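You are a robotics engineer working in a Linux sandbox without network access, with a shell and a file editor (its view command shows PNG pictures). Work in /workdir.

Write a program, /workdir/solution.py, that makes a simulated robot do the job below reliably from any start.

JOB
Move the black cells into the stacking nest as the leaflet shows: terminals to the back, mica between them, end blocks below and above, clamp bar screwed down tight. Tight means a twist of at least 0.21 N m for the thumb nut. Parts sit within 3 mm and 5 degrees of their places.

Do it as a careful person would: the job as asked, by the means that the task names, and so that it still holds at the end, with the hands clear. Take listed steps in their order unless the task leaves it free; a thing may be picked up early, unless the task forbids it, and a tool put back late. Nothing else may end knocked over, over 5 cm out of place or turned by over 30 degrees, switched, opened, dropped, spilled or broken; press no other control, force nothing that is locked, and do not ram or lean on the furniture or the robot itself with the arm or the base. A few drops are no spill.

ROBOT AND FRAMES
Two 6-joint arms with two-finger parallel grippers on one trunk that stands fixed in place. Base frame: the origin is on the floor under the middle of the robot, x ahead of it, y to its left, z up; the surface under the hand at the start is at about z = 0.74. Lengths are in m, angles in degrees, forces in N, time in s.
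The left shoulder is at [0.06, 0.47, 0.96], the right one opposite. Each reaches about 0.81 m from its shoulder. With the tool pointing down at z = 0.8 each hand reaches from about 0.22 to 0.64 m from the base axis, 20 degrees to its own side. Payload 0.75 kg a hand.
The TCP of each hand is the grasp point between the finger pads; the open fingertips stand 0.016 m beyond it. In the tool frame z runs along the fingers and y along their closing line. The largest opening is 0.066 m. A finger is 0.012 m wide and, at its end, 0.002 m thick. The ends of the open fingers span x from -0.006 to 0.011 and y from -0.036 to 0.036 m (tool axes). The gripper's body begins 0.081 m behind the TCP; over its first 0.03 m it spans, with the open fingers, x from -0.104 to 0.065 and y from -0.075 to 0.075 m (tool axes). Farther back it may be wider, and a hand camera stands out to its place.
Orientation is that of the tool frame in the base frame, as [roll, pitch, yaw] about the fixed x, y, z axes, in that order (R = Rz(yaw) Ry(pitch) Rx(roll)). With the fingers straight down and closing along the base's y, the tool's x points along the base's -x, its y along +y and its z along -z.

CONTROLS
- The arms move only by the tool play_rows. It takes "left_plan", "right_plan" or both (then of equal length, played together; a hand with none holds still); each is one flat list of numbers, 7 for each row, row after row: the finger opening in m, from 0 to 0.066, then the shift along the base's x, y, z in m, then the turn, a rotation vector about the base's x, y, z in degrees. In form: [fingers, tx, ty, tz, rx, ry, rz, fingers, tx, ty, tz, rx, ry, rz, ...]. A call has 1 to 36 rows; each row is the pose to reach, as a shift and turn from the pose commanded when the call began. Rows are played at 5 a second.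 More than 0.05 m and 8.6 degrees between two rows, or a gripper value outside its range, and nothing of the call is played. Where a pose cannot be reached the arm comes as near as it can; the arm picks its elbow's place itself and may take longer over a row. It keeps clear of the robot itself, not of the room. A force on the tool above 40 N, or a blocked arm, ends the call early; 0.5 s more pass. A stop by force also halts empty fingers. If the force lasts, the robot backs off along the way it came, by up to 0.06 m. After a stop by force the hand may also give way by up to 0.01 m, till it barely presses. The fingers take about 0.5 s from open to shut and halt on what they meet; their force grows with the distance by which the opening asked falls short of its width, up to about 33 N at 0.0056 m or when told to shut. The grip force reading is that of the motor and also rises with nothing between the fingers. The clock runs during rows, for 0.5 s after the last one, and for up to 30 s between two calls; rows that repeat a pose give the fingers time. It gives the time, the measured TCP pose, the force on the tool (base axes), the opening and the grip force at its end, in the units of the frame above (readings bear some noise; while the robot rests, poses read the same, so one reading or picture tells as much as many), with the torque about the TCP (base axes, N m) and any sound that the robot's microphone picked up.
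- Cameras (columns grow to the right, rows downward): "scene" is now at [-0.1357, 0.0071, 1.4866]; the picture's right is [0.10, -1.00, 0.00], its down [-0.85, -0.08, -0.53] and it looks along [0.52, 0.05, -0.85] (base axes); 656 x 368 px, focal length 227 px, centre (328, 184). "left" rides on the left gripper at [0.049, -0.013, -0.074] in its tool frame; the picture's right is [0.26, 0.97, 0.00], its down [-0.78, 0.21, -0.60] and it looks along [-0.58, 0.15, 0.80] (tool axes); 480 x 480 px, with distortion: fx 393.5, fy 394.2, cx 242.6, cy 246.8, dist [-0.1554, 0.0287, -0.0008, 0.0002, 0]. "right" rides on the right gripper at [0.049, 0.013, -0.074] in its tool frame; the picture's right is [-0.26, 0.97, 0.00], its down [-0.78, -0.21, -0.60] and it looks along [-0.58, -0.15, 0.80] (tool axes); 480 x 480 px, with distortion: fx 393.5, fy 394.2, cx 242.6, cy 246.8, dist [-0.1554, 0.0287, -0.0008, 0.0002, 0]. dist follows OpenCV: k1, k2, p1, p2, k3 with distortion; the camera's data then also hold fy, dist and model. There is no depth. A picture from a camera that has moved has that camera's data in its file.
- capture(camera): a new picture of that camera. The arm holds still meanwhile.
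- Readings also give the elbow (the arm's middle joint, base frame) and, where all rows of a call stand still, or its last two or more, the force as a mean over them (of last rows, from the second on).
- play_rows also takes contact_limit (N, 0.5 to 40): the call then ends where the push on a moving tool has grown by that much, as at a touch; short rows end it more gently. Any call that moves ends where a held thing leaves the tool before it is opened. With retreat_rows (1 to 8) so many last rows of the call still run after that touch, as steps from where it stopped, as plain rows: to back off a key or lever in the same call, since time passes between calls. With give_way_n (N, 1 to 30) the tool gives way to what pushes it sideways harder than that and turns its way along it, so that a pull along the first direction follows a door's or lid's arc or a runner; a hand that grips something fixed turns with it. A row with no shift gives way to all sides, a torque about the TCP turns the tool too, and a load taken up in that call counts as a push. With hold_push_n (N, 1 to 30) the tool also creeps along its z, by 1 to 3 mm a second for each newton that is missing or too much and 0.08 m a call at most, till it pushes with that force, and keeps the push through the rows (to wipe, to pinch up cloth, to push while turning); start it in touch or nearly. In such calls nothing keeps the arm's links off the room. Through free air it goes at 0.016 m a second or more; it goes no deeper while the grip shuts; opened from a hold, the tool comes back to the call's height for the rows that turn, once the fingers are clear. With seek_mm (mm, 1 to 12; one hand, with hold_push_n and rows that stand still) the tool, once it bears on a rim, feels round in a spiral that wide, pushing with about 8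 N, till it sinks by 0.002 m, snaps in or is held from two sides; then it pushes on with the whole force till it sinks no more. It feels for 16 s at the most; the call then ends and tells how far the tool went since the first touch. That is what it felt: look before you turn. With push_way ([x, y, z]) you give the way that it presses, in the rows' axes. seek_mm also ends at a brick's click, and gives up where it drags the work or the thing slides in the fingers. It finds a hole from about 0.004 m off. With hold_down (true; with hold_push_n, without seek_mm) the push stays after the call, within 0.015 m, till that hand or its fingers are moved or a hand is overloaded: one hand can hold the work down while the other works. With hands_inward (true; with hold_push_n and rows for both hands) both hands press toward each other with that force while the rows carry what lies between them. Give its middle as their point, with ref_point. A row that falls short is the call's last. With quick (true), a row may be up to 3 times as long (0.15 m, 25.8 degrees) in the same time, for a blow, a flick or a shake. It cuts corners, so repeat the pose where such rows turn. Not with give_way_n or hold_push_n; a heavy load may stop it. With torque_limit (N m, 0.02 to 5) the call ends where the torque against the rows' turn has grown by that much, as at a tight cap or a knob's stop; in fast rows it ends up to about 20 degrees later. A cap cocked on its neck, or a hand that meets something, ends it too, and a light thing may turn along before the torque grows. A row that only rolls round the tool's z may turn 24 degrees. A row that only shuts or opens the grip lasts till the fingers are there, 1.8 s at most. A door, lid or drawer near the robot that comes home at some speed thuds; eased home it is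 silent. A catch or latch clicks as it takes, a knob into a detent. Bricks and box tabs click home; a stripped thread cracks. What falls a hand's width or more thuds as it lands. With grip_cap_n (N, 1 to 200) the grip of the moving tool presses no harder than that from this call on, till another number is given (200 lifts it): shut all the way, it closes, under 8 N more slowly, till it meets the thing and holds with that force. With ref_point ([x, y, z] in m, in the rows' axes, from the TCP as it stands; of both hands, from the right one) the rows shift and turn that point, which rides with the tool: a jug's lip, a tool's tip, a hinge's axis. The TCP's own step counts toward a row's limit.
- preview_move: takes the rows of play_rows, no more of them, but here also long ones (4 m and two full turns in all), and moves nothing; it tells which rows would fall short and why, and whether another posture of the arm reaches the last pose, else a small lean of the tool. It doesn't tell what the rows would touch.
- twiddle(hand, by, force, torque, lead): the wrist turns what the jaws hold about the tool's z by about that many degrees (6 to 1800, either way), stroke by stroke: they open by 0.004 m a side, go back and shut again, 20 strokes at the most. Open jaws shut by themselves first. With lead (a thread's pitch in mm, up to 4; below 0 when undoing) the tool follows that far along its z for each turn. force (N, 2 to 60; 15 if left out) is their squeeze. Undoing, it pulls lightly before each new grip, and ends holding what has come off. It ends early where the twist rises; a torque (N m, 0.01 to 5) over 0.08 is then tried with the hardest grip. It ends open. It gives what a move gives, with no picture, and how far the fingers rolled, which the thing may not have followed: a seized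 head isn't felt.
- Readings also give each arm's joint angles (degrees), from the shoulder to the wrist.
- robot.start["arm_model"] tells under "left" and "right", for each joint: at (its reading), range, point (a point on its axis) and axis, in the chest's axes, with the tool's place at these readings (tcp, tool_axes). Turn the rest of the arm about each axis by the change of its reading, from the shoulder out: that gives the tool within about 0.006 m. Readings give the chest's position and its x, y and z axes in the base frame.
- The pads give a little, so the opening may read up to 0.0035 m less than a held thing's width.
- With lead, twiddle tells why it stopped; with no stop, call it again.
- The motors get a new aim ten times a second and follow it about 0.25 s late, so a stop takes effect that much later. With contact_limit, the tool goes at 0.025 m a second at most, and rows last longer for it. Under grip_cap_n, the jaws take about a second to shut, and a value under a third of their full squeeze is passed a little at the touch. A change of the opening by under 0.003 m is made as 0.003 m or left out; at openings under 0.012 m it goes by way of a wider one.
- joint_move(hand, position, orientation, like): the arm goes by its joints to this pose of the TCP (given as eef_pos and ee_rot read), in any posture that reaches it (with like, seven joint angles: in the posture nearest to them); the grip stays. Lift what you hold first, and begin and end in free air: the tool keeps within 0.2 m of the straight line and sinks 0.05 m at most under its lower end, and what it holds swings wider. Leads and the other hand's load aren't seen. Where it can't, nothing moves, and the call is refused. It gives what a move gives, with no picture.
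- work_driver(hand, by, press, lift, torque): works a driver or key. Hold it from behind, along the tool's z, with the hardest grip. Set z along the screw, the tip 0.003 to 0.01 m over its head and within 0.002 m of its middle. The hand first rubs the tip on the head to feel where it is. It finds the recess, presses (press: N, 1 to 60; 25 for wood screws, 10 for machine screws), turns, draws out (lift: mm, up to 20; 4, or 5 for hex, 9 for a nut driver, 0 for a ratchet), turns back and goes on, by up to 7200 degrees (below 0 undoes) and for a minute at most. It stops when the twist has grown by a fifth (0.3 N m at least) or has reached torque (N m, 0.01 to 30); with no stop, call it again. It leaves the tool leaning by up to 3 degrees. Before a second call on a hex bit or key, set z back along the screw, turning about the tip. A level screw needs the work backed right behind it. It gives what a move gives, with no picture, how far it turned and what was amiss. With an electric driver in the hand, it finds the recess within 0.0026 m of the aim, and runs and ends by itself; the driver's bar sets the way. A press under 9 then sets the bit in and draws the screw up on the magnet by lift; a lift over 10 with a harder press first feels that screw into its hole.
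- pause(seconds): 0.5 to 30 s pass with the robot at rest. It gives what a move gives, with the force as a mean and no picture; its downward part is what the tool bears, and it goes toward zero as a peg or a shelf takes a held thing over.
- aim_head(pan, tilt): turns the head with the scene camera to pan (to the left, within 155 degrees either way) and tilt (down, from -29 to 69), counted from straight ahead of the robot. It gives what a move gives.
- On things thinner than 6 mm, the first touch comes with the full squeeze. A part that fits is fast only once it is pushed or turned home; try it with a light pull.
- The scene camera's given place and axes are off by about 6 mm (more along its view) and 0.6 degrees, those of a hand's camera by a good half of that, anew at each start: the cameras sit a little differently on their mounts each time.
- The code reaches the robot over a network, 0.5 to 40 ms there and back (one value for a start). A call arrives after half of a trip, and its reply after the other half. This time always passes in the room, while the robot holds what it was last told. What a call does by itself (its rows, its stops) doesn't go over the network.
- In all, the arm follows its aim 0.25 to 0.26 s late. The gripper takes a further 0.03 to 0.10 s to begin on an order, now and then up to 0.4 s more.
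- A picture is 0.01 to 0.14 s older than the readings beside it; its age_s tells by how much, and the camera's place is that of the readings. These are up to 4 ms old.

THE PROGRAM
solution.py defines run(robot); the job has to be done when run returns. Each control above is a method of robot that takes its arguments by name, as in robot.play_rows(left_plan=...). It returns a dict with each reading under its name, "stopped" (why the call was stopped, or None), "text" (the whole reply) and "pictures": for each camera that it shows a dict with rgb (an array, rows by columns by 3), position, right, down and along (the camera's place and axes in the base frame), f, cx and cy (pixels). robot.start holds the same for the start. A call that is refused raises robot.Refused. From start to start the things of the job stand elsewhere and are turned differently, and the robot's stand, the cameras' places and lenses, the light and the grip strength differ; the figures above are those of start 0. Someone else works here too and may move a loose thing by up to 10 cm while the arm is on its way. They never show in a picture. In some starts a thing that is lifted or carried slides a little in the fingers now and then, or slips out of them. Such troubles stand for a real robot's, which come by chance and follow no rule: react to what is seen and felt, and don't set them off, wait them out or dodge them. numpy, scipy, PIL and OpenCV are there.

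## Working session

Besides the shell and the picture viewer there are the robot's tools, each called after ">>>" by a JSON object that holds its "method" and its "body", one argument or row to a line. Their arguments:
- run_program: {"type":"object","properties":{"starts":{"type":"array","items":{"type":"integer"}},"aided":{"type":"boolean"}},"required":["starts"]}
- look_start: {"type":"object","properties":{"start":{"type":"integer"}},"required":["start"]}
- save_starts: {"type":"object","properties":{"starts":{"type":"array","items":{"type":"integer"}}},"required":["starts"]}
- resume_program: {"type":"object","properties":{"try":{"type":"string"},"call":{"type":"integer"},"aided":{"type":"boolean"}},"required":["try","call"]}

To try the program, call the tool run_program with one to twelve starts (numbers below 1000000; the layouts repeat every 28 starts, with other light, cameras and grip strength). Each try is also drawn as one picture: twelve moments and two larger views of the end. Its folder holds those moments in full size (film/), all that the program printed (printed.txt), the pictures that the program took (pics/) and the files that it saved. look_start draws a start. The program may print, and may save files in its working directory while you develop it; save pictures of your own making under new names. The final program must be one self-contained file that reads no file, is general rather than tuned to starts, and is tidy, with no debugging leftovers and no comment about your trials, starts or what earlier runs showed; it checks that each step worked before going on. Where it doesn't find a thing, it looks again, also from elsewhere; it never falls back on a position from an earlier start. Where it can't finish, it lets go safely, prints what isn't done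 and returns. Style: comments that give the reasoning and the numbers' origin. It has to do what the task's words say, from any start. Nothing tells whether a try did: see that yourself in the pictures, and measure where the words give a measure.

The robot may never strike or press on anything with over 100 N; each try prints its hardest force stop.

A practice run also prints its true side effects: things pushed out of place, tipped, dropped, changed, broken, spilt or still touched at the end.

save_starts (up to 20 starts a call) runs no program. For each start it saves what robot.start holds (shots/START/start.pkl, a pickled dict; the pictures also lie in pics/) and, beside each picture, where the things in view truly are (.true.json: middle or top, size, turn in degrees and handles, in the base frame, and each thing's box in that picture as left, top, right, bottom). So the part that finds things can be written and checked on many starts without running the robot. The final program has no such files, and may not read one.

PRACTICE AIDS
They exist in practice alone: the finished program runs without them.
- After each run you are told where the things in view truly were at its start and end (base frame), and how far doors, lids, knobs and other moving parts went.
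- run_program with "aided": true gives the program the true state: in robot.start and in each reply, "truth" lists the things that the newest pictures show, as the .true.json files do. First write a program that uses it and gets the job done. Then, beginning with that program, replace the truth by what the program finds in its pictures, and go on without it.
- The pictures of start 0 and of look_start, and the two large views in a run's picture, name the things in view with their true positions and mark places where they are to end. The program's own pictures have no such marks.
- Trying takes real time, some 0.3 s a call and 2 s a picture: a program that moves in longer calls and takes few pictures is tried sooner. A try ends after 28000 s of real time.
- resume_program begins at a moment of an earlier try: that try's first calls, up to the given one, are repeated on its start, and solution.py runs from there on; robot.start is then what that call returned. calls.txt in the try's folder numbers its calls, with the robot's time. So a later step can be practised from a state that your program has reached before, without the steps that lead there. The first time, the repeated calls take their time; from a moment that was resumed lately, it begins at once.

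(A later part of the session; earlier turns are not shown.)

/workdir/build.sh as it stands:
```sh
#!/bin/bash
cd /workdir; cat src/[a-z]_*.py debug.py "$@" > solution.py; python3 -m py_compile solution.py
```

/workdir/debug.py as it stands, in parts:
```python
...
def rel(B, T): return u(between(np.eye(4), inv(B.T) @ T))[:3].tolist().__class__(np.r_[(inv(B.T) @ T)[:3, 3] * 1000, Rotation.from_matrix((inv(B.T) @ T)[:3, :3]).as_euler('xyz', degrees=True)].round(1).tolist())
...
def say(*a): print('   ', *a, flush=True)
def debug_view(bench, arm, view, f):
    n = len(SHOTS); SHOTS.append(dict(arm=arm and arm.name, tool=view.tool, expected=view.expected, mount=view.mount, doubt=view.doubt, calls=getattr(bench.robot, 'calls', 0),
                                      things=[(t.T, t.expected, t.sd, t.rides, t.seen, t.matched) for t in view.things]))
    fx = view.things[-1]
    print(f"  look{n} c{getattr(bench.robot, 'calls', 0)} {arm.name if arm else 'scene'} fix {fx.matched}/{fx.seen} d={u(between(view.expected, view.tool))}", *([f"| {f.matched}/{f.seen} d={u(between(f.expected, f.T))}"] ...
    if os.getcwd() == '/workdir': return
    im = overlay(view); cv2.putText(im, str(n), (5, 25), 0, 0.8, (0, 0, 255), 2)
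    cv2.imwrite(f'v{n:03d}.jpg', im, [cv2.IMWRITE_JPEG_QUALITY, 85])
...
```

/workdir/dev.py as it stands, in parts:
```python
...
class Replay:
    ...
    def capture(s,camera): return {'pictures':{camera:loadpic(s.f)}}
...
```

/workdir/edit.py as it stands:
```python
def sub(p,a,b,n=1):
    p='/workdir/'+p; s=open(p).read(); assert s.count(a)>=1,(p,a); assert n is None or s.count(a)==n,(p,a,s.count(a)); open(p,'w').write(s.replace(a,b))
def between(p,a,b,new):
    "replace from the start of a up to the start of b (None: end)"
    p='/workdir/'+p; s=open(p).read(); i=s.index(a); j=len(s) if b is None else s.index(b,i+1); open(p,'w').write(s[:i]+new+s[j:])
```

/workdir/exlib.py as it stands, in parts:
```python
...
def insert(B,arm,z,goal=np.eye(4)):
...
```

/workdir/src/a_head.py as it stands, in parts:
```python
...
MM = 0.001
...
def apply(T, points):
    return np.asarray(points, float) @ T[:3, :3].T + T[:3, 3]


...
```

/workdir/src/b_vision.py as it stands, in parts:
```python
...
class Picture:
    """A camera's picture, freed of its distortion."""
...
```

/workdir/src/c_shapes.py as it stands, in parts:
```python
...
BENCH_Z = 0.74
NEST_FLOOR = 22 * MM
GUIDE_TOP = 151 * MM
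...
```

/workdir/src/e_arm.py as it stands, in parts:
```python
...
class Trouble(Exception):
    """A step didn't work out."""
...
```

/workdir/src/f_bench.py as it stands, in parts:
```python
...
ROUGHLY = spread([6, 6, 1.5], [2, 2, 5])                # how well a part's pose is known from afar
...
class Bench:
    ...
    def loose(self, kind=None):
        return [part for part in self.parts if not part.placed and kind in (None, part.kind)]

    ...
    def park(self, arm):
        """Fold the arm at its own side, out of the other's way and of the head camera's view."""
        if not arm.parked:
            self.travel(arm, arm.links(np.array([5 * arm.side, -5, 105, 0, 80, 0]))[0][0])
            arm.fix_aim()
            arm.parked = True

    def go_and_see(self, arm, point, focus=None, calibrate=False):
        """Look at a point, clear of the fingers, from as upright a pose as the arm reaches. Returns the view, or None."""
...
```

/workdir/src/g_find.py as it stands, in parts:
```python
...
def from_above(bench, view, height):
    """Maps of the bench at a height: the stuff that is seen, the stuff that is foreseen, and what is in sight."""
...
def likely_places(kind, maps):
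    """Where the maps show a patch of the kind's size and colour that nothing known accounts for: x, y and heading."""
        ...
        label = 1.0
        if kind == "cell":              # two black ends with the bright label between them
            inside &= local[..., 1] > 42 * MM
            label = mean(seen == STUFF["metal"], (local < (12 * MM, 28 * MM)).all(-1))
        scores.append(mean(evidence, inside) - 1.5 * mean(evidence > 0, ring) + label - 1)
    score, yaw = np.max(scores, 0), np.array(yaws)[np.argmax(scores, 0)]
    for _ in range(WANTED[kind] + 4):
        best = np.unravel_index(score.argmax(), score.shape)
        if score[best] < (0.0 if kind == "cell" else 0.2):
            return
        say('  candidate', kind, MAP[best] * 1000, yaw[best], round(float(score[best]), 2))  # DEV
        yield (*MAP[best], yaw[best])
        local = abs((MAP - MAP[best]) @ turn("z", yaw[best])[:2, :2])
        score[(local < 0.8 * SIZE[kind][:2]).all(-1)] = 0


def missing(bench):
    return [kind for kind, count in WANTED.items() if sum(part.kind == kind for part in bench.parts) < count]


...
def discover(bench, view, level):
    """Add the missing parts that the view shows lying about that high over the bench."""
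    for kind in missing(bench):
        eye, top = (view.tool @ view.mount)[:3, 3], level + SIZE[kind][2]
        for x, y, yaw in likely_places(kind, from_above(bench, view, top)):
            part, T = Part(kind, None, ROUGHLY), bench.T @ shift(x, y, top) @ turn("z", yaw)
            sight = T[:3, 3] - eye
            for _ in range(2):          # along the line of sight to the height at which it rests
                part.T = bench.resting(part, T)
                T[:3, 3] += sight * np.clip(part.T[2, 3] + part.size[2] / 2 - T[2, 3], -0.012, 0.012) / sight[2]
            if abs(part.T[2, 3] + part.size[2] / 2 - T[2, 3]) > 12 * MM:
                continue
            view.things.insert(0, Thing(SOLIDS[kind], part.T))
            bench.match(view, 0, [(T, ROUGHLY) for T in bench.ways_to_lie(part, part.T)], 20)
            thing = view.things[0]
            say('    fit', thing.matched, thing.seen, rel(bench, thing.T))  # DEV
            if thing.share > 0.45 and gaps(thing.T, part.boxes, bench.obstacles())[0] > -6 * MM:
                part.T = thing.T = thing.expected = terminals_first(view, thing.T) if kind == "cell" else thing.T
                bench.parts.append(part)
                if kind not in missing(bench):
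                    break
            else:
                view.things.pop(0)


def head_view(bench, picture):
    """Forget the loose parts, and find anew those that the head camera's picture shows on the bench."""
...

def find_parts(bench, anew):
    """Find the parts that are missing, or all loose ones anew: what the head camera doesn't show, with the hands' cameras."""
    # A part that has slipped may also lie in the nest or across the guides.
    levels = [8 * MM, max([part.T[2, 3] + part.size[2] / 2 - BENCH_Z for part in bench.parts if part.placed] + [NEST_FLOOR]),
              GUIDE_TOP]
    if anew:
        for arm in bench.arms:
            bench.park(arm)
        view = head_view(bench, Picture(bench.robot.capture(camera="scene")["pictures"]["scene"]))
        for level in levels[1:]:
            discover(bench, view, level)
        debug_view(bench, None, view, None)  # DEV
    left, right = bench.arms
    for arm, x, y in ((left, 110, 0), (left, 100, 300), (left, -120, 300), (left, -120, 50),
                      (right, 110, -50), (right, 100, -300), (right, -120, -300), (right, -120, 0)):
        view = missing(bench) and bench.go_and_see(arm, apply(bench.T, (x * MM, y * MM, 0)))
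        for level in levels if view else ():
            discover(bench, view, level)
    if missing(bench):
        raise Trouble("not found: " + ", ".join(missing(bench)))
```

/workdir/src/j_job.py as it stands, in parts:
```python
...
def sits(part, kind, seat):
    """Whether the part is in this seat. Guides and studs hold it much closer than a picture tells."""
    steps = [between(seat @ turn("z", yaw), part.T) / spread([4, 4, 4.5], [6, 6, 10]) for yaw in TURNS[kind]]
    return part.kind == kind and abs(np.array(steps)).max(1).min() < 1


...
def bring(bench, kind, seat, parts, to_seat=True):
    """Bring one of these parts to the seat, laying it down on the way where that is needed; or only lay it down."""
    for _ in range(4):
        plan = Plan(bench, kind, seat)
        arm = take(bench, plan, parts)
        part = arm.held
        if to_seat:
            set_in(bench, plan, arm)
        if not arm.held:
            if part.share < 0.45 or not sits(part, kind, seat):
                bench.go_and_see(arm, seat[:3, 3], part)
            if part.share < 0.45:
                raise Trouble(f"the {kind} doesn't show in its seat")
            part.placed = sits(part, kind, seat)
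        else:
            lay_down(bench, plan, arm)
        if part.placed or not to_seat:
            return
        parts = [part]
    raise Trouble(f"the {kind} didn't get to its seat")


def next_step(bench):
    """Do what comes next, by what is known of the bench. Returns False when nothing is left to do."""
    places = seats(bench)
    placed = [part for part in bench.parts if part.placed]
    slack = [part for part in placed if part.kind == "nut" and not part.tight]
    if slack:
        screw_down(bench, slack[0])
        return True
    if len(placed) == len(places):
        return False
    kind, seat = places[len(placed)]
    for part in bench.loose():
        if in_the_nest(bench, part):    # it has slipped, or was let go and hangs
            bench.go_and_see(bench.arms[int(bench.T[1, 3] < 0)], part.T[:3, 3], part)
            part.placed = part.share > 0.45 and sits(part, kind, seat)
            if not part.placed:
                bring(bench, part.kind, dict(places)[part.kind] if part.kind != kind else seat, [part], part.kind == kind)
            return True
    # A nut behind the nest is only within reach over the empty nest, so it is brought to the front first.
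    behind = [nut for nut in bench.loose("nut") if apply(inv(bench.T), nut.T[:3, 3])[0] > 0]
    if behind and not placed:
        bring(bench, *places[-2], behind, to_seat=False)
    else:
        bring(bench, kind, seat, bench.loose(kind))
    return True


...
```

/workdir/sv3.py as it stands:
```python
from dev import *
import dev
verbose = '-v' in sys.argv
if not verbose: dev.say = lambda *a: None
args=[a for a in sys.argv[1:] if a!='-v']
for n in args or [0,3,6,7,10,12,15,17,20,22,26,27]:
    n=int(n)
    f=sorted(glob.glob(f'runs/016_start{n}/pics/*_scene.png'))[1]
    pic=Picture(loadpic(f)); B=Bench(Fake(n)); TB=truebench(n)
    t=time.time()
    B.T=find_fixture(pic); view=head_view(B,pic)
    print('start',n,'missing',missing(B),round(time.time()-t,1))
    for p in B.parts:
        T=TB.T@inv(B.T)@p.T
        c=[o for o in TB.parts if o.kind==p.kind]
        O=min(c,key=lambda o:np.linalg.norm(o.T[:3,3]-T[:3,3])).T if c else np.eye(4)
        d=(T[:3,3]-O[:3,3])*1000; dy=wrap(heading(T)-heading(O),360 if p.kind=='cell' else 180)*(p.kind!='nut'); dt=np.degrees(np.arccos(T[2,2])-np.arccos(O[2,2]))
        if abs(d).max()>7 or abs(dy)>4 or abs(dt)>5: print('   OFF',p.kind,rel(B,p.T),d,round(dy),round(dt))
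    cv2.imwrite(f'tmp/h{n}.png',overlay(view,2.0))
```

```bash
cd /workdir; cat > /tmp/e.py <<'EOF'
import sys; sys.path.insert(0,'/workdir')
from edit import *
sub('src/g_find.py','''        for x, y, yaw in likely_places(kind, from_above(bench, view, top)):
            part, T''','''        for x, y, yaw in likely_places(kind, from_above(bench, view, top)):
            if x < -0.22:               # the bench's dark front edge
                continue
            part, T''')
sub('src/g_find.py','''        if score[best] < (0.0 if kind == "cell" else 0.2):''','''        if score[best] < (-0.15 if kind == "cell" else 0.2):   # cells lie close together, which lowers their scores''')
sub('src/g_find.py','''.all(-1)] = 0
''','''.all(-1)] = -1
''')
between('src/g_find.py','def find_parts(bench, anew):',None,'''def look_closely(bench, part):
    """Look at a part with the nearer hand's camera, else with the other's. Returns whether it is there."""
    point = part.T[:3, 3]
    arms = sorted(bench.arms, key=lambda arm: np.linalg.norm(point - arm.shoulder))
    return any(bench.go_and_see(arm, point, part) and part.share > 0.45 for arm in arms)


def confirm(bench):
    """Look closely at each part that has only been seen from afar, and forget those that aren't there."""
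    for part in sorted(bench.loose(), key=lambda part: -part.T[1, 3]):
        if np.array_equal(part.sd, ROUGHLY) and not look_closely(bench, part):
            say('not confirmed', part.kind, rel(bench, part.T))  # DEV
            bench.parts.remove(part)


def find_parts(bench, anew):
    """Find the parts that are missing, or all loose ones anew: what the head camera doesn't show, with the hands' cameras."""
    # A part that has slipped may also lie in the nest or across the guides.
    levels = [8 * MM, max([part.T[2, 3] + part.size[2] / 2 - BENCH_Z for part in bench.parts if part.placed] + [NEST_FLOOR]),
              GUIDE_TOP]
    if anew:
        for arm in bench.arms:
            bench.park(arm)
        view = head_view(bench, Picture(bench.robot.capture(camera="scene")["pictures"]["scene"]))
        for level in levels[1:]:
            discover(bench, view, level)
        debug_view(bench, None, view, None)  # DEV
    confirm(bench)
    left, right = bench.arms
    for arm, x, y in ((left, 110, 0), (left, 100, 300), (left, -120, 300), (left, -120, 50),
                      (right, 110, -50), (right, 100, -300), (right, -120, -300), (right, -120, 0)):
        view = missing(bench) and bench.go_and_see(arm, apply(bench.T, (x * MM, y * MM, 0)))
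        for level in levels if view else ():
            discover(bench, view, level)
        confirm(bench)
    if missing(bench):
        raise Trouble("not found: " + ", ".join(missing(bench)))
''')
sub('src/j_job.py','''            bench.go_and_see(bench.arms[int(bench.T[1, 3] < 0)], part.T[:3, 3], part)
            part.placed = part.share > 0.45 and sits(part, kind, seat)
''','''            part.placed = look_closely(bench, part) and sits(part, kind, seat)
''')
sub('src/j_job.py','''            if part.share < 0.45 or not sits(part, kind, seat):
                bench.go_and_see(arm, seat[:3, 3], part)
            if part.share < 0.45:
                raise''','''            if (part.share < 0.45 or not sits(part, kind, seat)) and not look_closely(bench, part):
                raise''')
EOF
python3 /tmp/e.py; python3 sv3.py | grep -e start -e 'OFF nut' -e 'OFF cell'| cut -c1-120
```

```text
start 0 missing [] 10.5
   OFF cell [75.5, 377.8, 22.9, -0.2, 0.0, -177.4] [-7.5 -2.2 -0.1] 3 0
start 3 missing [] 11.4
   OFF nut [92.6, 53.5, 9.3, -0.0, -0.0, -0.0] [-8.4  0.5  0.3] 0 0
start 6 missing ['nut'] 11.4
   OFF cell [78.0, 377.4, 24.7, 2.0, 0.3, 174.3] [-5.  -2.6  1.7] -6 2
start 7 missing [] 11.1
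   OFF cell [76.6, 210.3, 23.5, -0.2, 0.1, -3.2] [-4.4  2.3  0.5] -4 0
start 10 missing [] 11.4
   OFF cell [74.3, 380.0, 23.1, 0.0, -0.1, -179.7] [-8.7  0.   0.1] 0 0
   OFF nut [116.2, -78.5, 9.3, 0.0, 0.0, 0.0] [-11.8   1.5   0.3] 0 0
start 12 missing [] 11.3
start 15 missing [] 11.5
start 17 missing ['nut'] 11.0
   OFF cell [-11.5, 205.7, 22.9, 0.5, 0.2, 174.6] [-4.5 -1.3 -0.1] -5 1
start 20 missing [] 11.2
start 22 missing ['nut'] 10.8
   OFF nut [-185.3, 80.6, 9.0, -0.0, -0.0, -0.0] [-7.3  2.6  0. ] 0 0
start 26 missing [] 10.9
   OFF cell [-112.3, 376.3, 24.6, 0.8, -11.3, -4.7] [-15.3  -3.7   1.6] -5 11
   OFF cell [-23.8, 376.8, 23.2, -0.4, -0.0, 1.7] [-16.8  -3.2   0.2] 2 0
   OFF nut [-183.6, 75.0, 9.2, -0.0, 0.0, -0.0] [-8.6 -1.   0.2] 0 0
   OFF nut [108.4, 22.7, 9.1, -0.0, 0.0, -0.0] [-10.6  -0.3   0.1] 0 0
start 27 missing ['mica'] 10.7
```

```bash
cd /workdir; ./build.sh
```

```text
(no output)
```

>>> {"method": "run_program", "body": {
  "starts": [0,3,13,26],
  "aided": true
}}

```text
start 0: the program ran to its end; ended at 2142 s after 918 calls; force stops 8, the hardest at 59 N; side effects: none; picture: runs/017_start0/film.png
truly, at the start (base frame, m): end block middle [0.334, -0.156, 0.756], turned -92.0 degrees; black cell middle [0.385, 0.257, 0.763], turned -90.0 degrees; mica strip middle [0.333, -0.331, 0.751], turned -85.0 degrees; black cell middle [0.471, 0.257, 0.763], turned 90.0 degrees; mica strip middle [0.425, -0.16, 0.751], turned -91.0 degrees; black cell middle [0.565, 0.257, 0.763], turned -90.0 degrees; mica strip middle [0.425, -0.335, 0.751], turned -90.0 degrees; black cell middle [0.385, 0.43, 0.763], turned -90.0 degrees; mica strip middle [0.5, -0.162, 0.751], turned -91.0 degrees; black cell middle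 [0.475, 0.43, 0.763], turned -90.0 degrees; mica strip middle [0.509, -0.343, 0.751], turned -88.0 degrees; black cell middle [0.561, 0.43, 0.763], turned 90.0 degrees; end block middle [0.604, -0.168, 0.756], turned -92.0 degrees; clamp bar middle [0.373, 0.05, 0.746], turned -90.0 degrees; thumb nut middle [0.305, 0.25, 0.749], turned -75.0 degrees; thumb nut middle [0.318, 0.052, 0.749], turned -41.0 degrees
truly, at the end (base frame, m): end block middle [0.48, 0.05, 0.768], turned 90.0 degrees; black cell middle [0.385, 0.257, 0.763], turned -90.0 degrees; mica strip middle [0.483, 0.051, 0.805], turned -92.0 degrees; black cell middle [0.471, 0.257, 0.763], turned 90.0 degrees; mica strip middle [0.425, -0.16, 0.751], turned -91.0 degrees; black cell middle [0.482, 0.05, 0.781], turned -90.0 degrees; mica strip middle [0.425, -0.335, 0.751], turned -90.0 degrees; black cell middle [0.385, 0.43, 0.763], turned -90.0 degrees; mica strip middle [0.5, -0.162, 0.751], turned -91.0 degrees; black cell middle [0.475, 0.43, 0.763], turned -90.0 degrees; mica strip middle [0.509, -0.343, 0.751], turned -88.0 degrees; black cell middle [0.561, 0.43, 0.763], turned 90.0 degrees; end block middle [0.604, -0.168, 0.756], turned -92.0 degrees; clamp bar middle [0.373, 0.05, 0.746], turned -90.0 degrees; thumb nut middle [0.305, 0.25, 0.749], turned -75.0 degrees; thumb nut middle [0.318, 0.052, 0.749], turned -41.0 degrees
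-0.1, 0.1]
      candidate mica [  23. -390.] 5 0.78
        fit 38 38 [26.1, -391.3, 11.8, 0.0, 0.2, 3.4]
      candidate mica [  17. -210.] 175 0.68
        fit 44 44 [17.7, -212.0, 11.6, 0.4, -0.4, 177.9]
      candidate mica [53.  9.] 0 0.34
      candidate block [287. 570.] 90 0.83
      candidate block [-178.  564.] 90 0.8
        fit 0 0 [-173.4, 570.7, 6.0, 0.0, 0.0, 90.0]
      candidate block [ 119. -216.] 175 0.8
        fit 25 37 [118.7, -216.5, 16.1, 0.2, 0.0, 176.2]
      candidate bar [-118.   -3.] 0 0.9
        fit 64 64 [-109.4, -1.1, 6.1, 0.0, 0.0, 0.1]
      candidate nut [-181.  195.] 0 0.99
        fit 15 16 [-177.7, 198.4, 9.0, -0.0, -0.0, -0.0]
      candidate nut [-172.    3.] 0 0.54
        fit 20 20 [-166.8, 4.5, 9.0, -0.0, 0.0, -0.0]
      candidate mica [14. 12.] 175 0.82
      candidate mica [-76.  -3.] 0 0.69
  look317 c886 scene fix 0/0 d=[-0.9 -2.1 -0.4  0.1 -0.1  0.1]
  look318 c888 left fix 113/142 d=[ 0.9  0.3 -1.1  0.1 -0.2 -0.1] | 134/172 d=[ 8.1  1.9 -1.   0.9  3.7  0.2]
  look319 c890 left fix 147/165 d=[ 0.8  0.3 -0.5  0.1 -0.1  0.1] | 128/130 d=[ 4.8  1.7 -1.   0.3  1.5  0.1]
  look320 c892 left fix 304/374 d=[-0.6 -0.5  1.1  0.   0.1  0. ] | 134/135 d=[ 4.1  0.2 -0.   0.1  1.4  0.4]
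  look321 c894 left fix 540/631 d=[-0.5  0.3  0.1 -0.1  0.2 -0.1] | 16/16 d=[ 4.7 -2.   1.1  0.7  1.6 -0. ]
  look322 c897 right fix 363/470 d=[ 0.1 -0.   0.1  0.  -0.   0. ] | 98/98 d=[ 1.7 -0.1 -0.5  0.5  0.7 -0.4]
  look323 c900 left fix 269/305 d=[-0.3 -0.   0.4  0.   0.   0.1]
      candidate mica [  8. -12.] 0 0.79
      candidate mica [-19.  12.] 0 0.21
        fit 15 60 [-14.9, 2.3, 149.4, 0.1, 75.0, -2.1]
  look324 c902 left fix 143/162 d=[ 0.2  1.  -0.1  0.2 -0.1 -0.1]
  look325 c904 left fix 242/264 d=[-0.   0.4  0.2  0.1 -0.1  0.1]
  look326 c906 left fix 447/594 d=[-0.5 -0.7  0.5 -0.   0.3 -0. ]
      candidate mica [ 53. -36.] 0 0.4
      candidate mica [ 17. -15.] 5 0.84
  look327 c909 right fix 230/266 d=[-0.4  0.2 -0.1 -0.1  0.1  0. ]
      candidate mica [ 8. 24.] 0 0.54
  look328 c911 right fix 109/144 d=[ 0.6 -0.   0.6  0.  -0.2  0. ]
  look329 c913 right fix 307/409 d=[-0.4  0.4 -0.   0.1  0.1 -0.1]
  look330 c915 right fix 539/655 d=[-0.6 -0.3 -2.1 -0.1  0.2  0.1]
      candidate mica [65. 48.] 5 0.44
      candidate mica [17. 15.] 175 0.81
Trouble: not found: mica
Not done: the nuts aren't both tight. A cell isn't in place. A mica isn't in place. A block isn't in place. A bar isn't in place. A nut isn't in place.

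start 3: the program ran to its end; ended at 3110 s after 1878 calls; force stops 8, the hardest at 57 N; side effects: none; picture: runs/017_start3/film.png
truly, at the start (base frame, m): end block middle [0.318, -0.156, 0.756], turned -89.0 degrees; black cell middle [0.385, 0.257, 0.763], turned -90.0 degrees; mica strip middle [0.322, -0.334, 0.751], turned -99.0 degrees; black cell middle [0.471, 0.257, 0.763], turned 90.0 degrees; mica strip middle [0.416, -0.162, 0.751], turned -95.0 degrees; black cell middle [0.565, 0.257, 0.763], turned -90.0 degrees; mica strip middle [0.415, -0.334, 0.751], turned -93.0 degrees; black cell middle [0.385, 0.43, 0.763], turned -90.0 degrees; mica strip middle [0.549, -0.163, 0.751], turned -88.0 degrees; black cell middle [0.475, 0.43, 0.763], turned -90.0 degrees; mica strip middle [0.512, -0.339, 0.751], turned -92.0 degrees; black cell middle [0.561, 0.43, 0.763], turned 90.0 degrees; end block middle [0.67, -0.147, 0.746], turned -89.0 degrees; clamp bar middle [0.373, 0.05, 0.746], turned -90.0 degrees; thumb nut middle [0.581, 0.103, 0.749], turned -37.0 degrees; thumb nut middle [0.296, 0.029, 0.749], turned -49.0 degrees
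truly, at the end (base frame, m): end block middle [0.48, 0.051, 0.768], turned -90.0 degrees; black cell middle [0.482, 0.051, 0.798], turned -90.0 degrees; mica strip middle [0.48, 0.049, 0.823], turned 90.0 degrees; black cell middle [0.481, 0.051, 0.865], turned -90.0 degrees; mica strip middle [0.48, 0.05, 0.789], turned -90.0 degrees; black cell middle [0.483, 0.049, 0.831], turned -90.0 degrees; mica strip middle [0.481, 0.05, 0.857], turned -90.0 degrees; black cell middle [0.481, 0.051, 0.781], turned -90.0 degrees; mica strip middle [0.479, 0.05, 0.806], turned 90.0 degrees; black cell middle [0.483, 0.049, 0.814], turned -90.0 degrees; mica strip middle [0.48, 0.049, 0.84], turned -90.0 degrees; black cell middle [0.482, 0.05, 0.848], turned -90.0 degrees; end block middle [0.48, 0.05, 0.878], turned -90.0 degrees; clamp bar middle [0.479, 0.051, 0.891], turned 90.0 degrees; thumb nut middle [0.48, -0.047, 0.906], turned 131.0 degrees; thumb nut middle [0.48, 0.147, 0.906], turned -77.0 degrees
-0.3, -96.4, 173.2, 0.1, -0.7, -74.9] 0.75
    stroke 1 F[1.7, -0.6, 1.5] T[0.04, -0.13, 0.12]  [ 0.9  0.5  2.   0.3 -0.1  0.2]
    stroke 2 F[0.7, -2.4, -0.2] T[0.05, -0.03, 0.12]  [ 1.1  0.6 -1.2  0.  -0.1  0.1]
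    stroke 3 F[-2.5, -5.1, 0.6] T[0.17, -0.16, 0.09]  [-0.2  1.   1.1  0.2 -0.1  0.1]
    stroke 4 F[-3.2, -4.5, 0.0] T[0.06, -0.03, 0.1]  [-0.2  1.  -0.6  0.2 -0.1  0.2]
  look472 c1810 right fix 408/426 d=[ 0.1 -0.3 -0.2 -0.   0.   0. ] | 54/58 d=[ 0.2 -0.1  0.1  0.   0.  -0. ]
    nut [-0.1, -96.4, 171.4, 0.1, -0.6, -74.9] 0.8571428571428571
    stroke 5 F[-1.4, -3.9, -0.2] T[0.1, -0.05, 0.09]  [ 0.6  0.4 -0.   0.3 -0.1  0.2]
    stroke 6 F[-1.9, -4.5, -0.3] T[-0.04, -0.04, 0.06]  [ 0.6  0.4  0.5  0.1 -0.   0.5]
    stroke 7 F[-3.9, -4.2, 0.7] T[0.11, -0.02, 0.07]  [ 0.6  0.4  1.4  0.1 -0.2 -0.1]
    stroke 8 F[-2.0, -4.6, 0.5] T[0.14, -0.1, 0.08]  [0.8 0.4 1.3 0.3 0.  0. ]
  look473 c1828 right fix 379/399 d=[ 0.1 -0.1  0.2  0.   0.   0. ] | 52/60 d=[-0.1 -0.2 -0.   0.1  0.1 -0. ]
    nut [-0.2, -96.6, 169.5, 0.0, -0.6, -74.9] 0.8
    stroke 9 F[0.9, -1.0, -0.9] T[0.0, 0.08, 0.1]  [ 0.7  0.4  0.7 -0.1 -0.2  0.8]
    stroke 10 F[-1.5, -2.7, 0.2] T[0.07, -0.04, 0.12]  [ 0.7  0.3 -0.3  0.2 -0.   0.4]
    stroke 11 F[-1.9, -4.2, 0.1] T[0.12, -0.11, 0.09]  [0.2 0.8 0.3 0.1 0.1 0.4]
    stroke 12 F[-3.1, -5.4, 0.0] T[0.19, -0.17, 0.07]  [ 0.7  0.5  1.6  0.2 -0.2 -0.2]
  look474 c1846 right fix 378/393 d=[ 0.1  0.2 -0.3  0.   0.  -0. ] | 62/64 d=[ 0.1 -0.   0.  -0.   0.1  0.1]
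    nut [-0.1, -96.7, 167.7, -0.1, -0.5, -74.8] 0.8985507246376812
    stroke 13 F[0.4, -1.9, 0.4] T[0.04, 0.07, 0.05]  [-0.7  1.  -0.8  0.2  0.   0.9]
    stroke 14 F[-2.2, -4.1, -0.9] T[0.1, -0.04, 0.08]  [ 0.1  0.7 -1.4  0.1  0.   0.4]
    stroke 15 F[0.0, -0.7, -0.7] T[0.02, -0.08, 0.11]  [0.9 0.4 1.6 0.2 0.  0.4]
    stroke 16 F[-0.4, 0.5, 6.3] T[-0.08, 0.06, -0.13] stopped in row 16 (right hand): the torque grew by the amount asked; the commanded pose is now the measured one [-1.6 -3.4  0.2 -0.8  0.4 39.7]
  look475 c1867 right fix 388/407 d=[-0.  -0.2  0.2 -0.  -0.   0.1] | 59/63 d=[ 0.1  0.1  0.1 -0.1  0.   0.1]
    nut [0.0, -96.6, 166.1, -0.1, -0.6, -74.7] 0.8676470588235294
    twists [0.36, 0.25, 0.24, 0.2, 0.31]
  look476 c1877 right fix 369/385 d=[ 0.4  0.6 -0.4  0.1 -0.   0.1] | 44/51 d=[0.4 0.1 0.1 0.  0.1 0. ]
    nut [0.4, -96.4, 166.2, -0.3, -0.6, -74.7] 0.7857142857142857
CHECKPOINT 16 call 1877 t=2803.7,3103.7 cpu=455
Done: the stack is built and clamped.

start 13: the program ran to its end; ended at 1850 s after 1043 calls; force stops 1, the hardest at 40 N; side effects: none; picture: runs/017_start13/film.png
truly, at the start (base frame, m): end block middle [0.294, -0.105, 0.756], turned -90.0 degrees; black cell middle [0.335, 0.307, 0.763], turned -90.0 degrees; mica strip middle [0.297, -0.287, 0.751], turned -96.0 degrees; black cell middle [0.421, 0.307, 0.763], turned 90.0 degrees; mica strip middle [0.376, -0.102, 0.751], turned -91.0 degrees; black cell middle [0.515, 0.307, 0.763], turned -90.0 degrees; mica strip middle [0.375, -0.285, 0.751], turned -90.0 degrees; black cell middle [0.335, 0.48, 0.763], turned -90.0 degrees; mica strip middle [0.481, -0.106, 0.751], turned -91.0 degrees; black cell middle [0.425, 0.48, 0.763],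 turned -90.0 degrees; mica strip middle [0.467, -0.317, 0.75], turned -91.0 degrees; black cell middle [0.511, 0.48, 0.763], turned 90.0 degrees; end block middle [0.595, -0.108, 0.752], turned -85.0 degrees; clamp bar middle [0.323, 0.1, 0.746], turned -90.0 degrees; thumb nut middle [0.261, 0.139, 0.749], turned -12.0 degrees; thumb nut middle [0.27, 0.042, 0.749], turned -98.0 degrees
truly, at the end (base frame, m): end block middle [0.43, 0.1, 0.768], turned -90.0 degrees; black cell middle [0.431, 0.1, 0.798], turned -90.0 degrees; mica strip middle [0.431, 0.099, 0.84], turned -90.0 degrees; black cell middle [0.431, 0.1, 0.848], turned -90.0 degrees; mica strip middle [0.431, 0.099, 0.789], turned 90.0 degrees; black cell middle [0.432, 0.101, 0.831], turned -90.0 degrees; mica strip middle [0.43, 0.1, 0.823], turned 90.0 degrees; black cell middle [0.432, 0.1, 0.781], turned -90.0 degrees; mica strip middle [0.431, 0.101, 0.857], turned -90.0 degrees; black cell middle [0.432, 0.1, 0.814], turned -90.0 degrees; mica strip middle [0.43, 0.1, 0.806], turned 90.0 degrees; black cell middle [0.432, 0.1, 0.865], turned -90.0 degrees; end block middle [0.43, 0.099, 0.878], turned -90.0 degrees; clamp bar middle [0.429, 0.1, 0.891], turned -90.0 degrees; thumb nut middle [0.43, 0.197, 0.906], turned -38.0 degrees; thumb nut middle [0.43, 0.003, 0.906], turned -141.0 degrees
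.5, 168.9, -1.1, 2.9, 166.6] 0.7962962962962963
    stroke 28 F[-1.3, 5.3, -4.7] T[-0.28, -0.04, -0.4] stopped in row 3 (left hand): the torque grew by the amount asked; the commanded pose is now the measured one [ -4.4  -3.2  -0.1   0.1   0.1 129.7]
  look235 c1000 left fix 174/192 d=[-0.  -0.1 -0.1 -0.   0.   0. ] | 42/50 d=[-0.   0.   0.1 -0.  -0.1  0. ]
    nut [-1.1, -97.5, 169.0, -1.1, 3.0, 166.6] 0.7636363636363637
    stroke 29 F[-2.3, 5.2, -0.8] T[-0.17, 0.04, -0.39] stopped in row 3 (left hand): the torque grew by the amount asked; the commanded pose is now the measured one [ -5.6  -3.5   1.1   0.2   0.  129.5]
  look236 c1006 left fix 177/198 d=[ 0.1  0.  -0.1  0.  -0.  -0. ] | 39/49 d=[-0.1 -0.   0.1 -0.   0.  -0. ]
    nut [-1.1, -97.5, 169.0, -1.1, 3.0, 166.6] 0.7222222222222222
    stroke 30 F[-2.5, 5.1, -2.7] T[-0.15, 0.11, -0.31] stopped in row 6 (left hand): the torque grew by the amount asked; the commanded pose is now the measured one [ -9.   -1.4   1.    0.2   0.6 112.1]
  look237 c1012 left fix 177/198 d=[-0.1 -0.1  0.1 -0.   0.  -0. ] | 38/47 d=[-0.   0.   0.1 -0.   0.   0. ]
    nut [-1.2, -97.5, 169.0, -1.0, 3.0, 166.6] 0.7307692307692307
  look238 c1014 left fix 124/133 d=[-0.2 -0.1  0.3  0.   0.   0. ] | 54/59 d=[ 1.6  0.7 -2.4 -0.2  0.8 -0. ]
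    nut [0.4, -96.8, 166.6, -0.7, 2.3, 166.6] 0.84375
Trouble: a nut doesn't get tight
  look239 c1018 scene fix 0/0 d=[ 0.7 -2.8 -2.   0.2  0.   0.1]
CHECKPOINT 16 call 1018 t=1809.2,1146.7 cpu=227
  look240 c1020 left fix 139/147 d=[ 0.3  0.1  0.  -0.   0.   0.1] | 60/63 d=[ 0.6  0.2 -0.5 -0.1  0.5  0. ]
    nut [1.0, -96.6, 166.1, -0.4, 1.8, 166.6] 0.8823529411764706
  look241 c1023 left fix 158/168 d=[ 0.2  0.2  0.1  0.  -0.   0. ] | 64/73 d=[-0.   0.   0.  -0.1  0.6 -0. ]
    nut [1.0, -96.6, 166.1, -0.2, 1.2, 166.6] 0.8205128205128205
    stroke 0 F[-0.8, 4.3, 0.8] T[-0.28, -0.04, -0.4] stopped in row 3 (left hand): the torque grew by the amount asked; the commanded pose is now the measured one [ -3.6  -3.2  -3.1   0.1  -0.  128.4]
  look242 c1030 left fix 180/199 d=[-0.2 -0.1 -0.2 -0.  -0.  -0.1] | 42/55 d=[-0.1 -0.   0.4  0.   0.1  0. ]
    nut [0.8, -96.6, 166.5, -0.2, 1.1, 166.7] 0.7
    twists [0.37, 0.21, 0.41, 0.66, 0.43]
  look243 c1042 left fix 164/213 d=[-0.1 -0.3  0.2 -0.  -0.   0. ] | 68/77 d=[-0.1 -0.6 -0.4  0.1  0.4  0. ]
    nut [0.8, -97.1, 166.0, -0.2, 0.6, 166.7] 0.8292682926829268
CHECKPOINT 16 call 1042 t=1843.7,1146.7 cpu=230
Done: the stack is built and clamped.

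start 26: the program ran to its end; ended at 204 s after 113 calls; force stops 36, the hardest at 61 N; side effects: st nut1 is still touched; picture: runs/017_start26/film.png
truly, at the start (base frame, m): end block middle [0.4, -0.118, 0.756], turned -76.0 degrees; black cell middle [0.435, 0.307, 0.763], turned -90.0 degrees; mica strip middle [0.362, -0.289, 0.751], turned -87.0 degrees; black cell middle [0.521, 0.307, 0.763], turned 90.0 degrees; mica strip middle [0.475, -0.11, 0.751], turned -91.0 degrees; black cell middle [0.615, 0.307, 0.763], turned -90.0 degrees; mica strip middle [0.475, -0.285, 0.751], turned -90.0 degrees; black cell middle [0.435, 0.48, 0.763], turned -90.0 degrees; mica strip middle [0.561, -0.105, 0.751], turned -94.0 degrees; black cell middle [0.525, 0.48, 0.763], turned -90.0 degrees; mica strip middle [0.568, -0.283, 0.751], turned -80.0 degrees; black cell middle [0.611, 0.48, 0.763], turned 90.0 degrees; end block middle [0.643, -0.105, 0.756], turned -94.0 degrees; clamp bar middle [0.416, 0.09, 0.746], turned -87.0 degrees; thumb nut middle [0.355, 0.176, 0.749], turned -144.0 degrees; thumb nut middle [0.649, 0.123, 0.749], turned -93.0 degrees
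truly, at the end (base frame, m): end block middle [0.4, -0.118, 0.756], turned -76.0 degrees; black cell middle [0.435, 0.307, 0.763], turned -90.0 degrees; mica strip middle [0.362, -0.289, 0.751], turned -87.0 degrees; black cell middle [0.521, 0.307, 0.763], turned 90.0 degrees; mica strip middle [0.475, -0.11, 0.751], turned -91.0 degrees; black cell middle [0.615, 0.307, 0.763], turned -90.0 degrees; mica strip middle [0.475, -0.285, 0.751], turned -90.0 degrees; black cell middle [0.435, 0.48, 0.763], turned -90.0 degrees; mica strip middle [0.561, -0.105, 0.751], turned -94.0 degrees; black cell middle [0.525, 0.48, 0.763], turned -90.0 degrees; mica strip middle [0.568, -0.283, 0.751], turned -80.0 degrees; end block middle [0.643, -0.105, 0.756], turned -94.0 degrees; clamp bar middle [0.416, 0.09, 0.746], turned -87.0 degrees; thumb nut middle [0.355, 0.176, 0.749], turned -144.0 degrees; thumb nut middle [0.641, 0.125, 0.754], turned -100.0 degrees; stack leaflet middle [0.839, 0.177, 0.873], turned -103.0 degrees
4/94 d=[ 4.6 -0.3 -0.3  0.6  1.3 -0.1]
  look15 c96 right fix 116/152 d=[-0.   0.1  0.1 -0.   0.  -0.1] | 89/89 d=[ 6.7 -1.9 -1.4  0.3 -0.8  0. ]
CHECKPOINT 0 call 96 t=166.5,176.7 cpu=30
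  look16 c99 left fix 0/0 d=[ 0.1 -0.7  0.6 -0.1 -0.1 -0. ] | 67/81 d=[ 0.8  2.7 -0.  -0.1  0.4 -0.2]
    take nut left lean36.0 tilt-0.0 yaw84.0 x-0.0 al0.0 d-2.0 off [ 0.3  3.6 34.7  0.1  0.7  0.1]
  look17 c103 left fix 0/0 d=[-0.1 -0.1 -0.3  0.  -0.  -0. ] | 68/82 d=[ 0.1  0.2  0.2 -0.   0.3 -0.1]
    take nut left lean36.0 tilt0.0 yaw84.0 x-0.0 al0.0 d-2.0 off [ 0.7  1.6 17.6  0.2  0.2  0.2]
    at grip [ 0.4  1.5  1.2  0.6 -0.1 -0.2] touch False F[-2.6, 3.1, 3.5] T[0.07, 0.29, 0.0] 
    opening 0.0288 28.9
Trouble: stopped while lifting the nut: stopped in row 5 (left hand): the force on the tool passed its limit at 41 N (the readings are from after the stop); the commanded pose is now the measured one
Trouble: the left arm was stopped on its way: stopped in row 4 (left hand): the force on the tool passed its limit at 47 N (the readings are from after the stop); the commanded pose is now the measured one
Trouble: the left arm was stopped on its way: stopped in row 4 (left hand): the force on the tool passed its limit at 47 N (the readings are from after the stop); the commanded pose is now the measured one
Trouble: the left arm was stopped on its way: stopped in row 3 (left hand): the force on the tool passed its limit at 40 N (the readings are from after the stop); the commanded pose is now the measured one
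Trouble: the left arm was stopped on its way: stopped in row 4 (left hand): the force on the tool passed its limit at 47 N (the readings are from after the stop); the commanded pose is now the measured one
Trouble: the left arm was stopped on its way: stopped in row 4 (left hand): the force on the tool passed its limit at 40 N (the readings are from after the stop); the commanded pose is now the measured one
Trouble: the left arm was stopped on its way: stopped in row 4 (left hand): the force on the tool passed its limit at 47 N (the readings are from after the stop); the commanded pose is now the measured one
Trouble: the left arm was stopped on its way: stopped in row 4 (left hand): the force on the tool passed its limit at 40 N (the readings are from after the stop); the commanded pose is now the measured one
Not done: the nuts aren't both tight. A cell isn't in place. A mica isn't in place. A block isn't in place. A bar isn't in place. A nut isn't in place.
```

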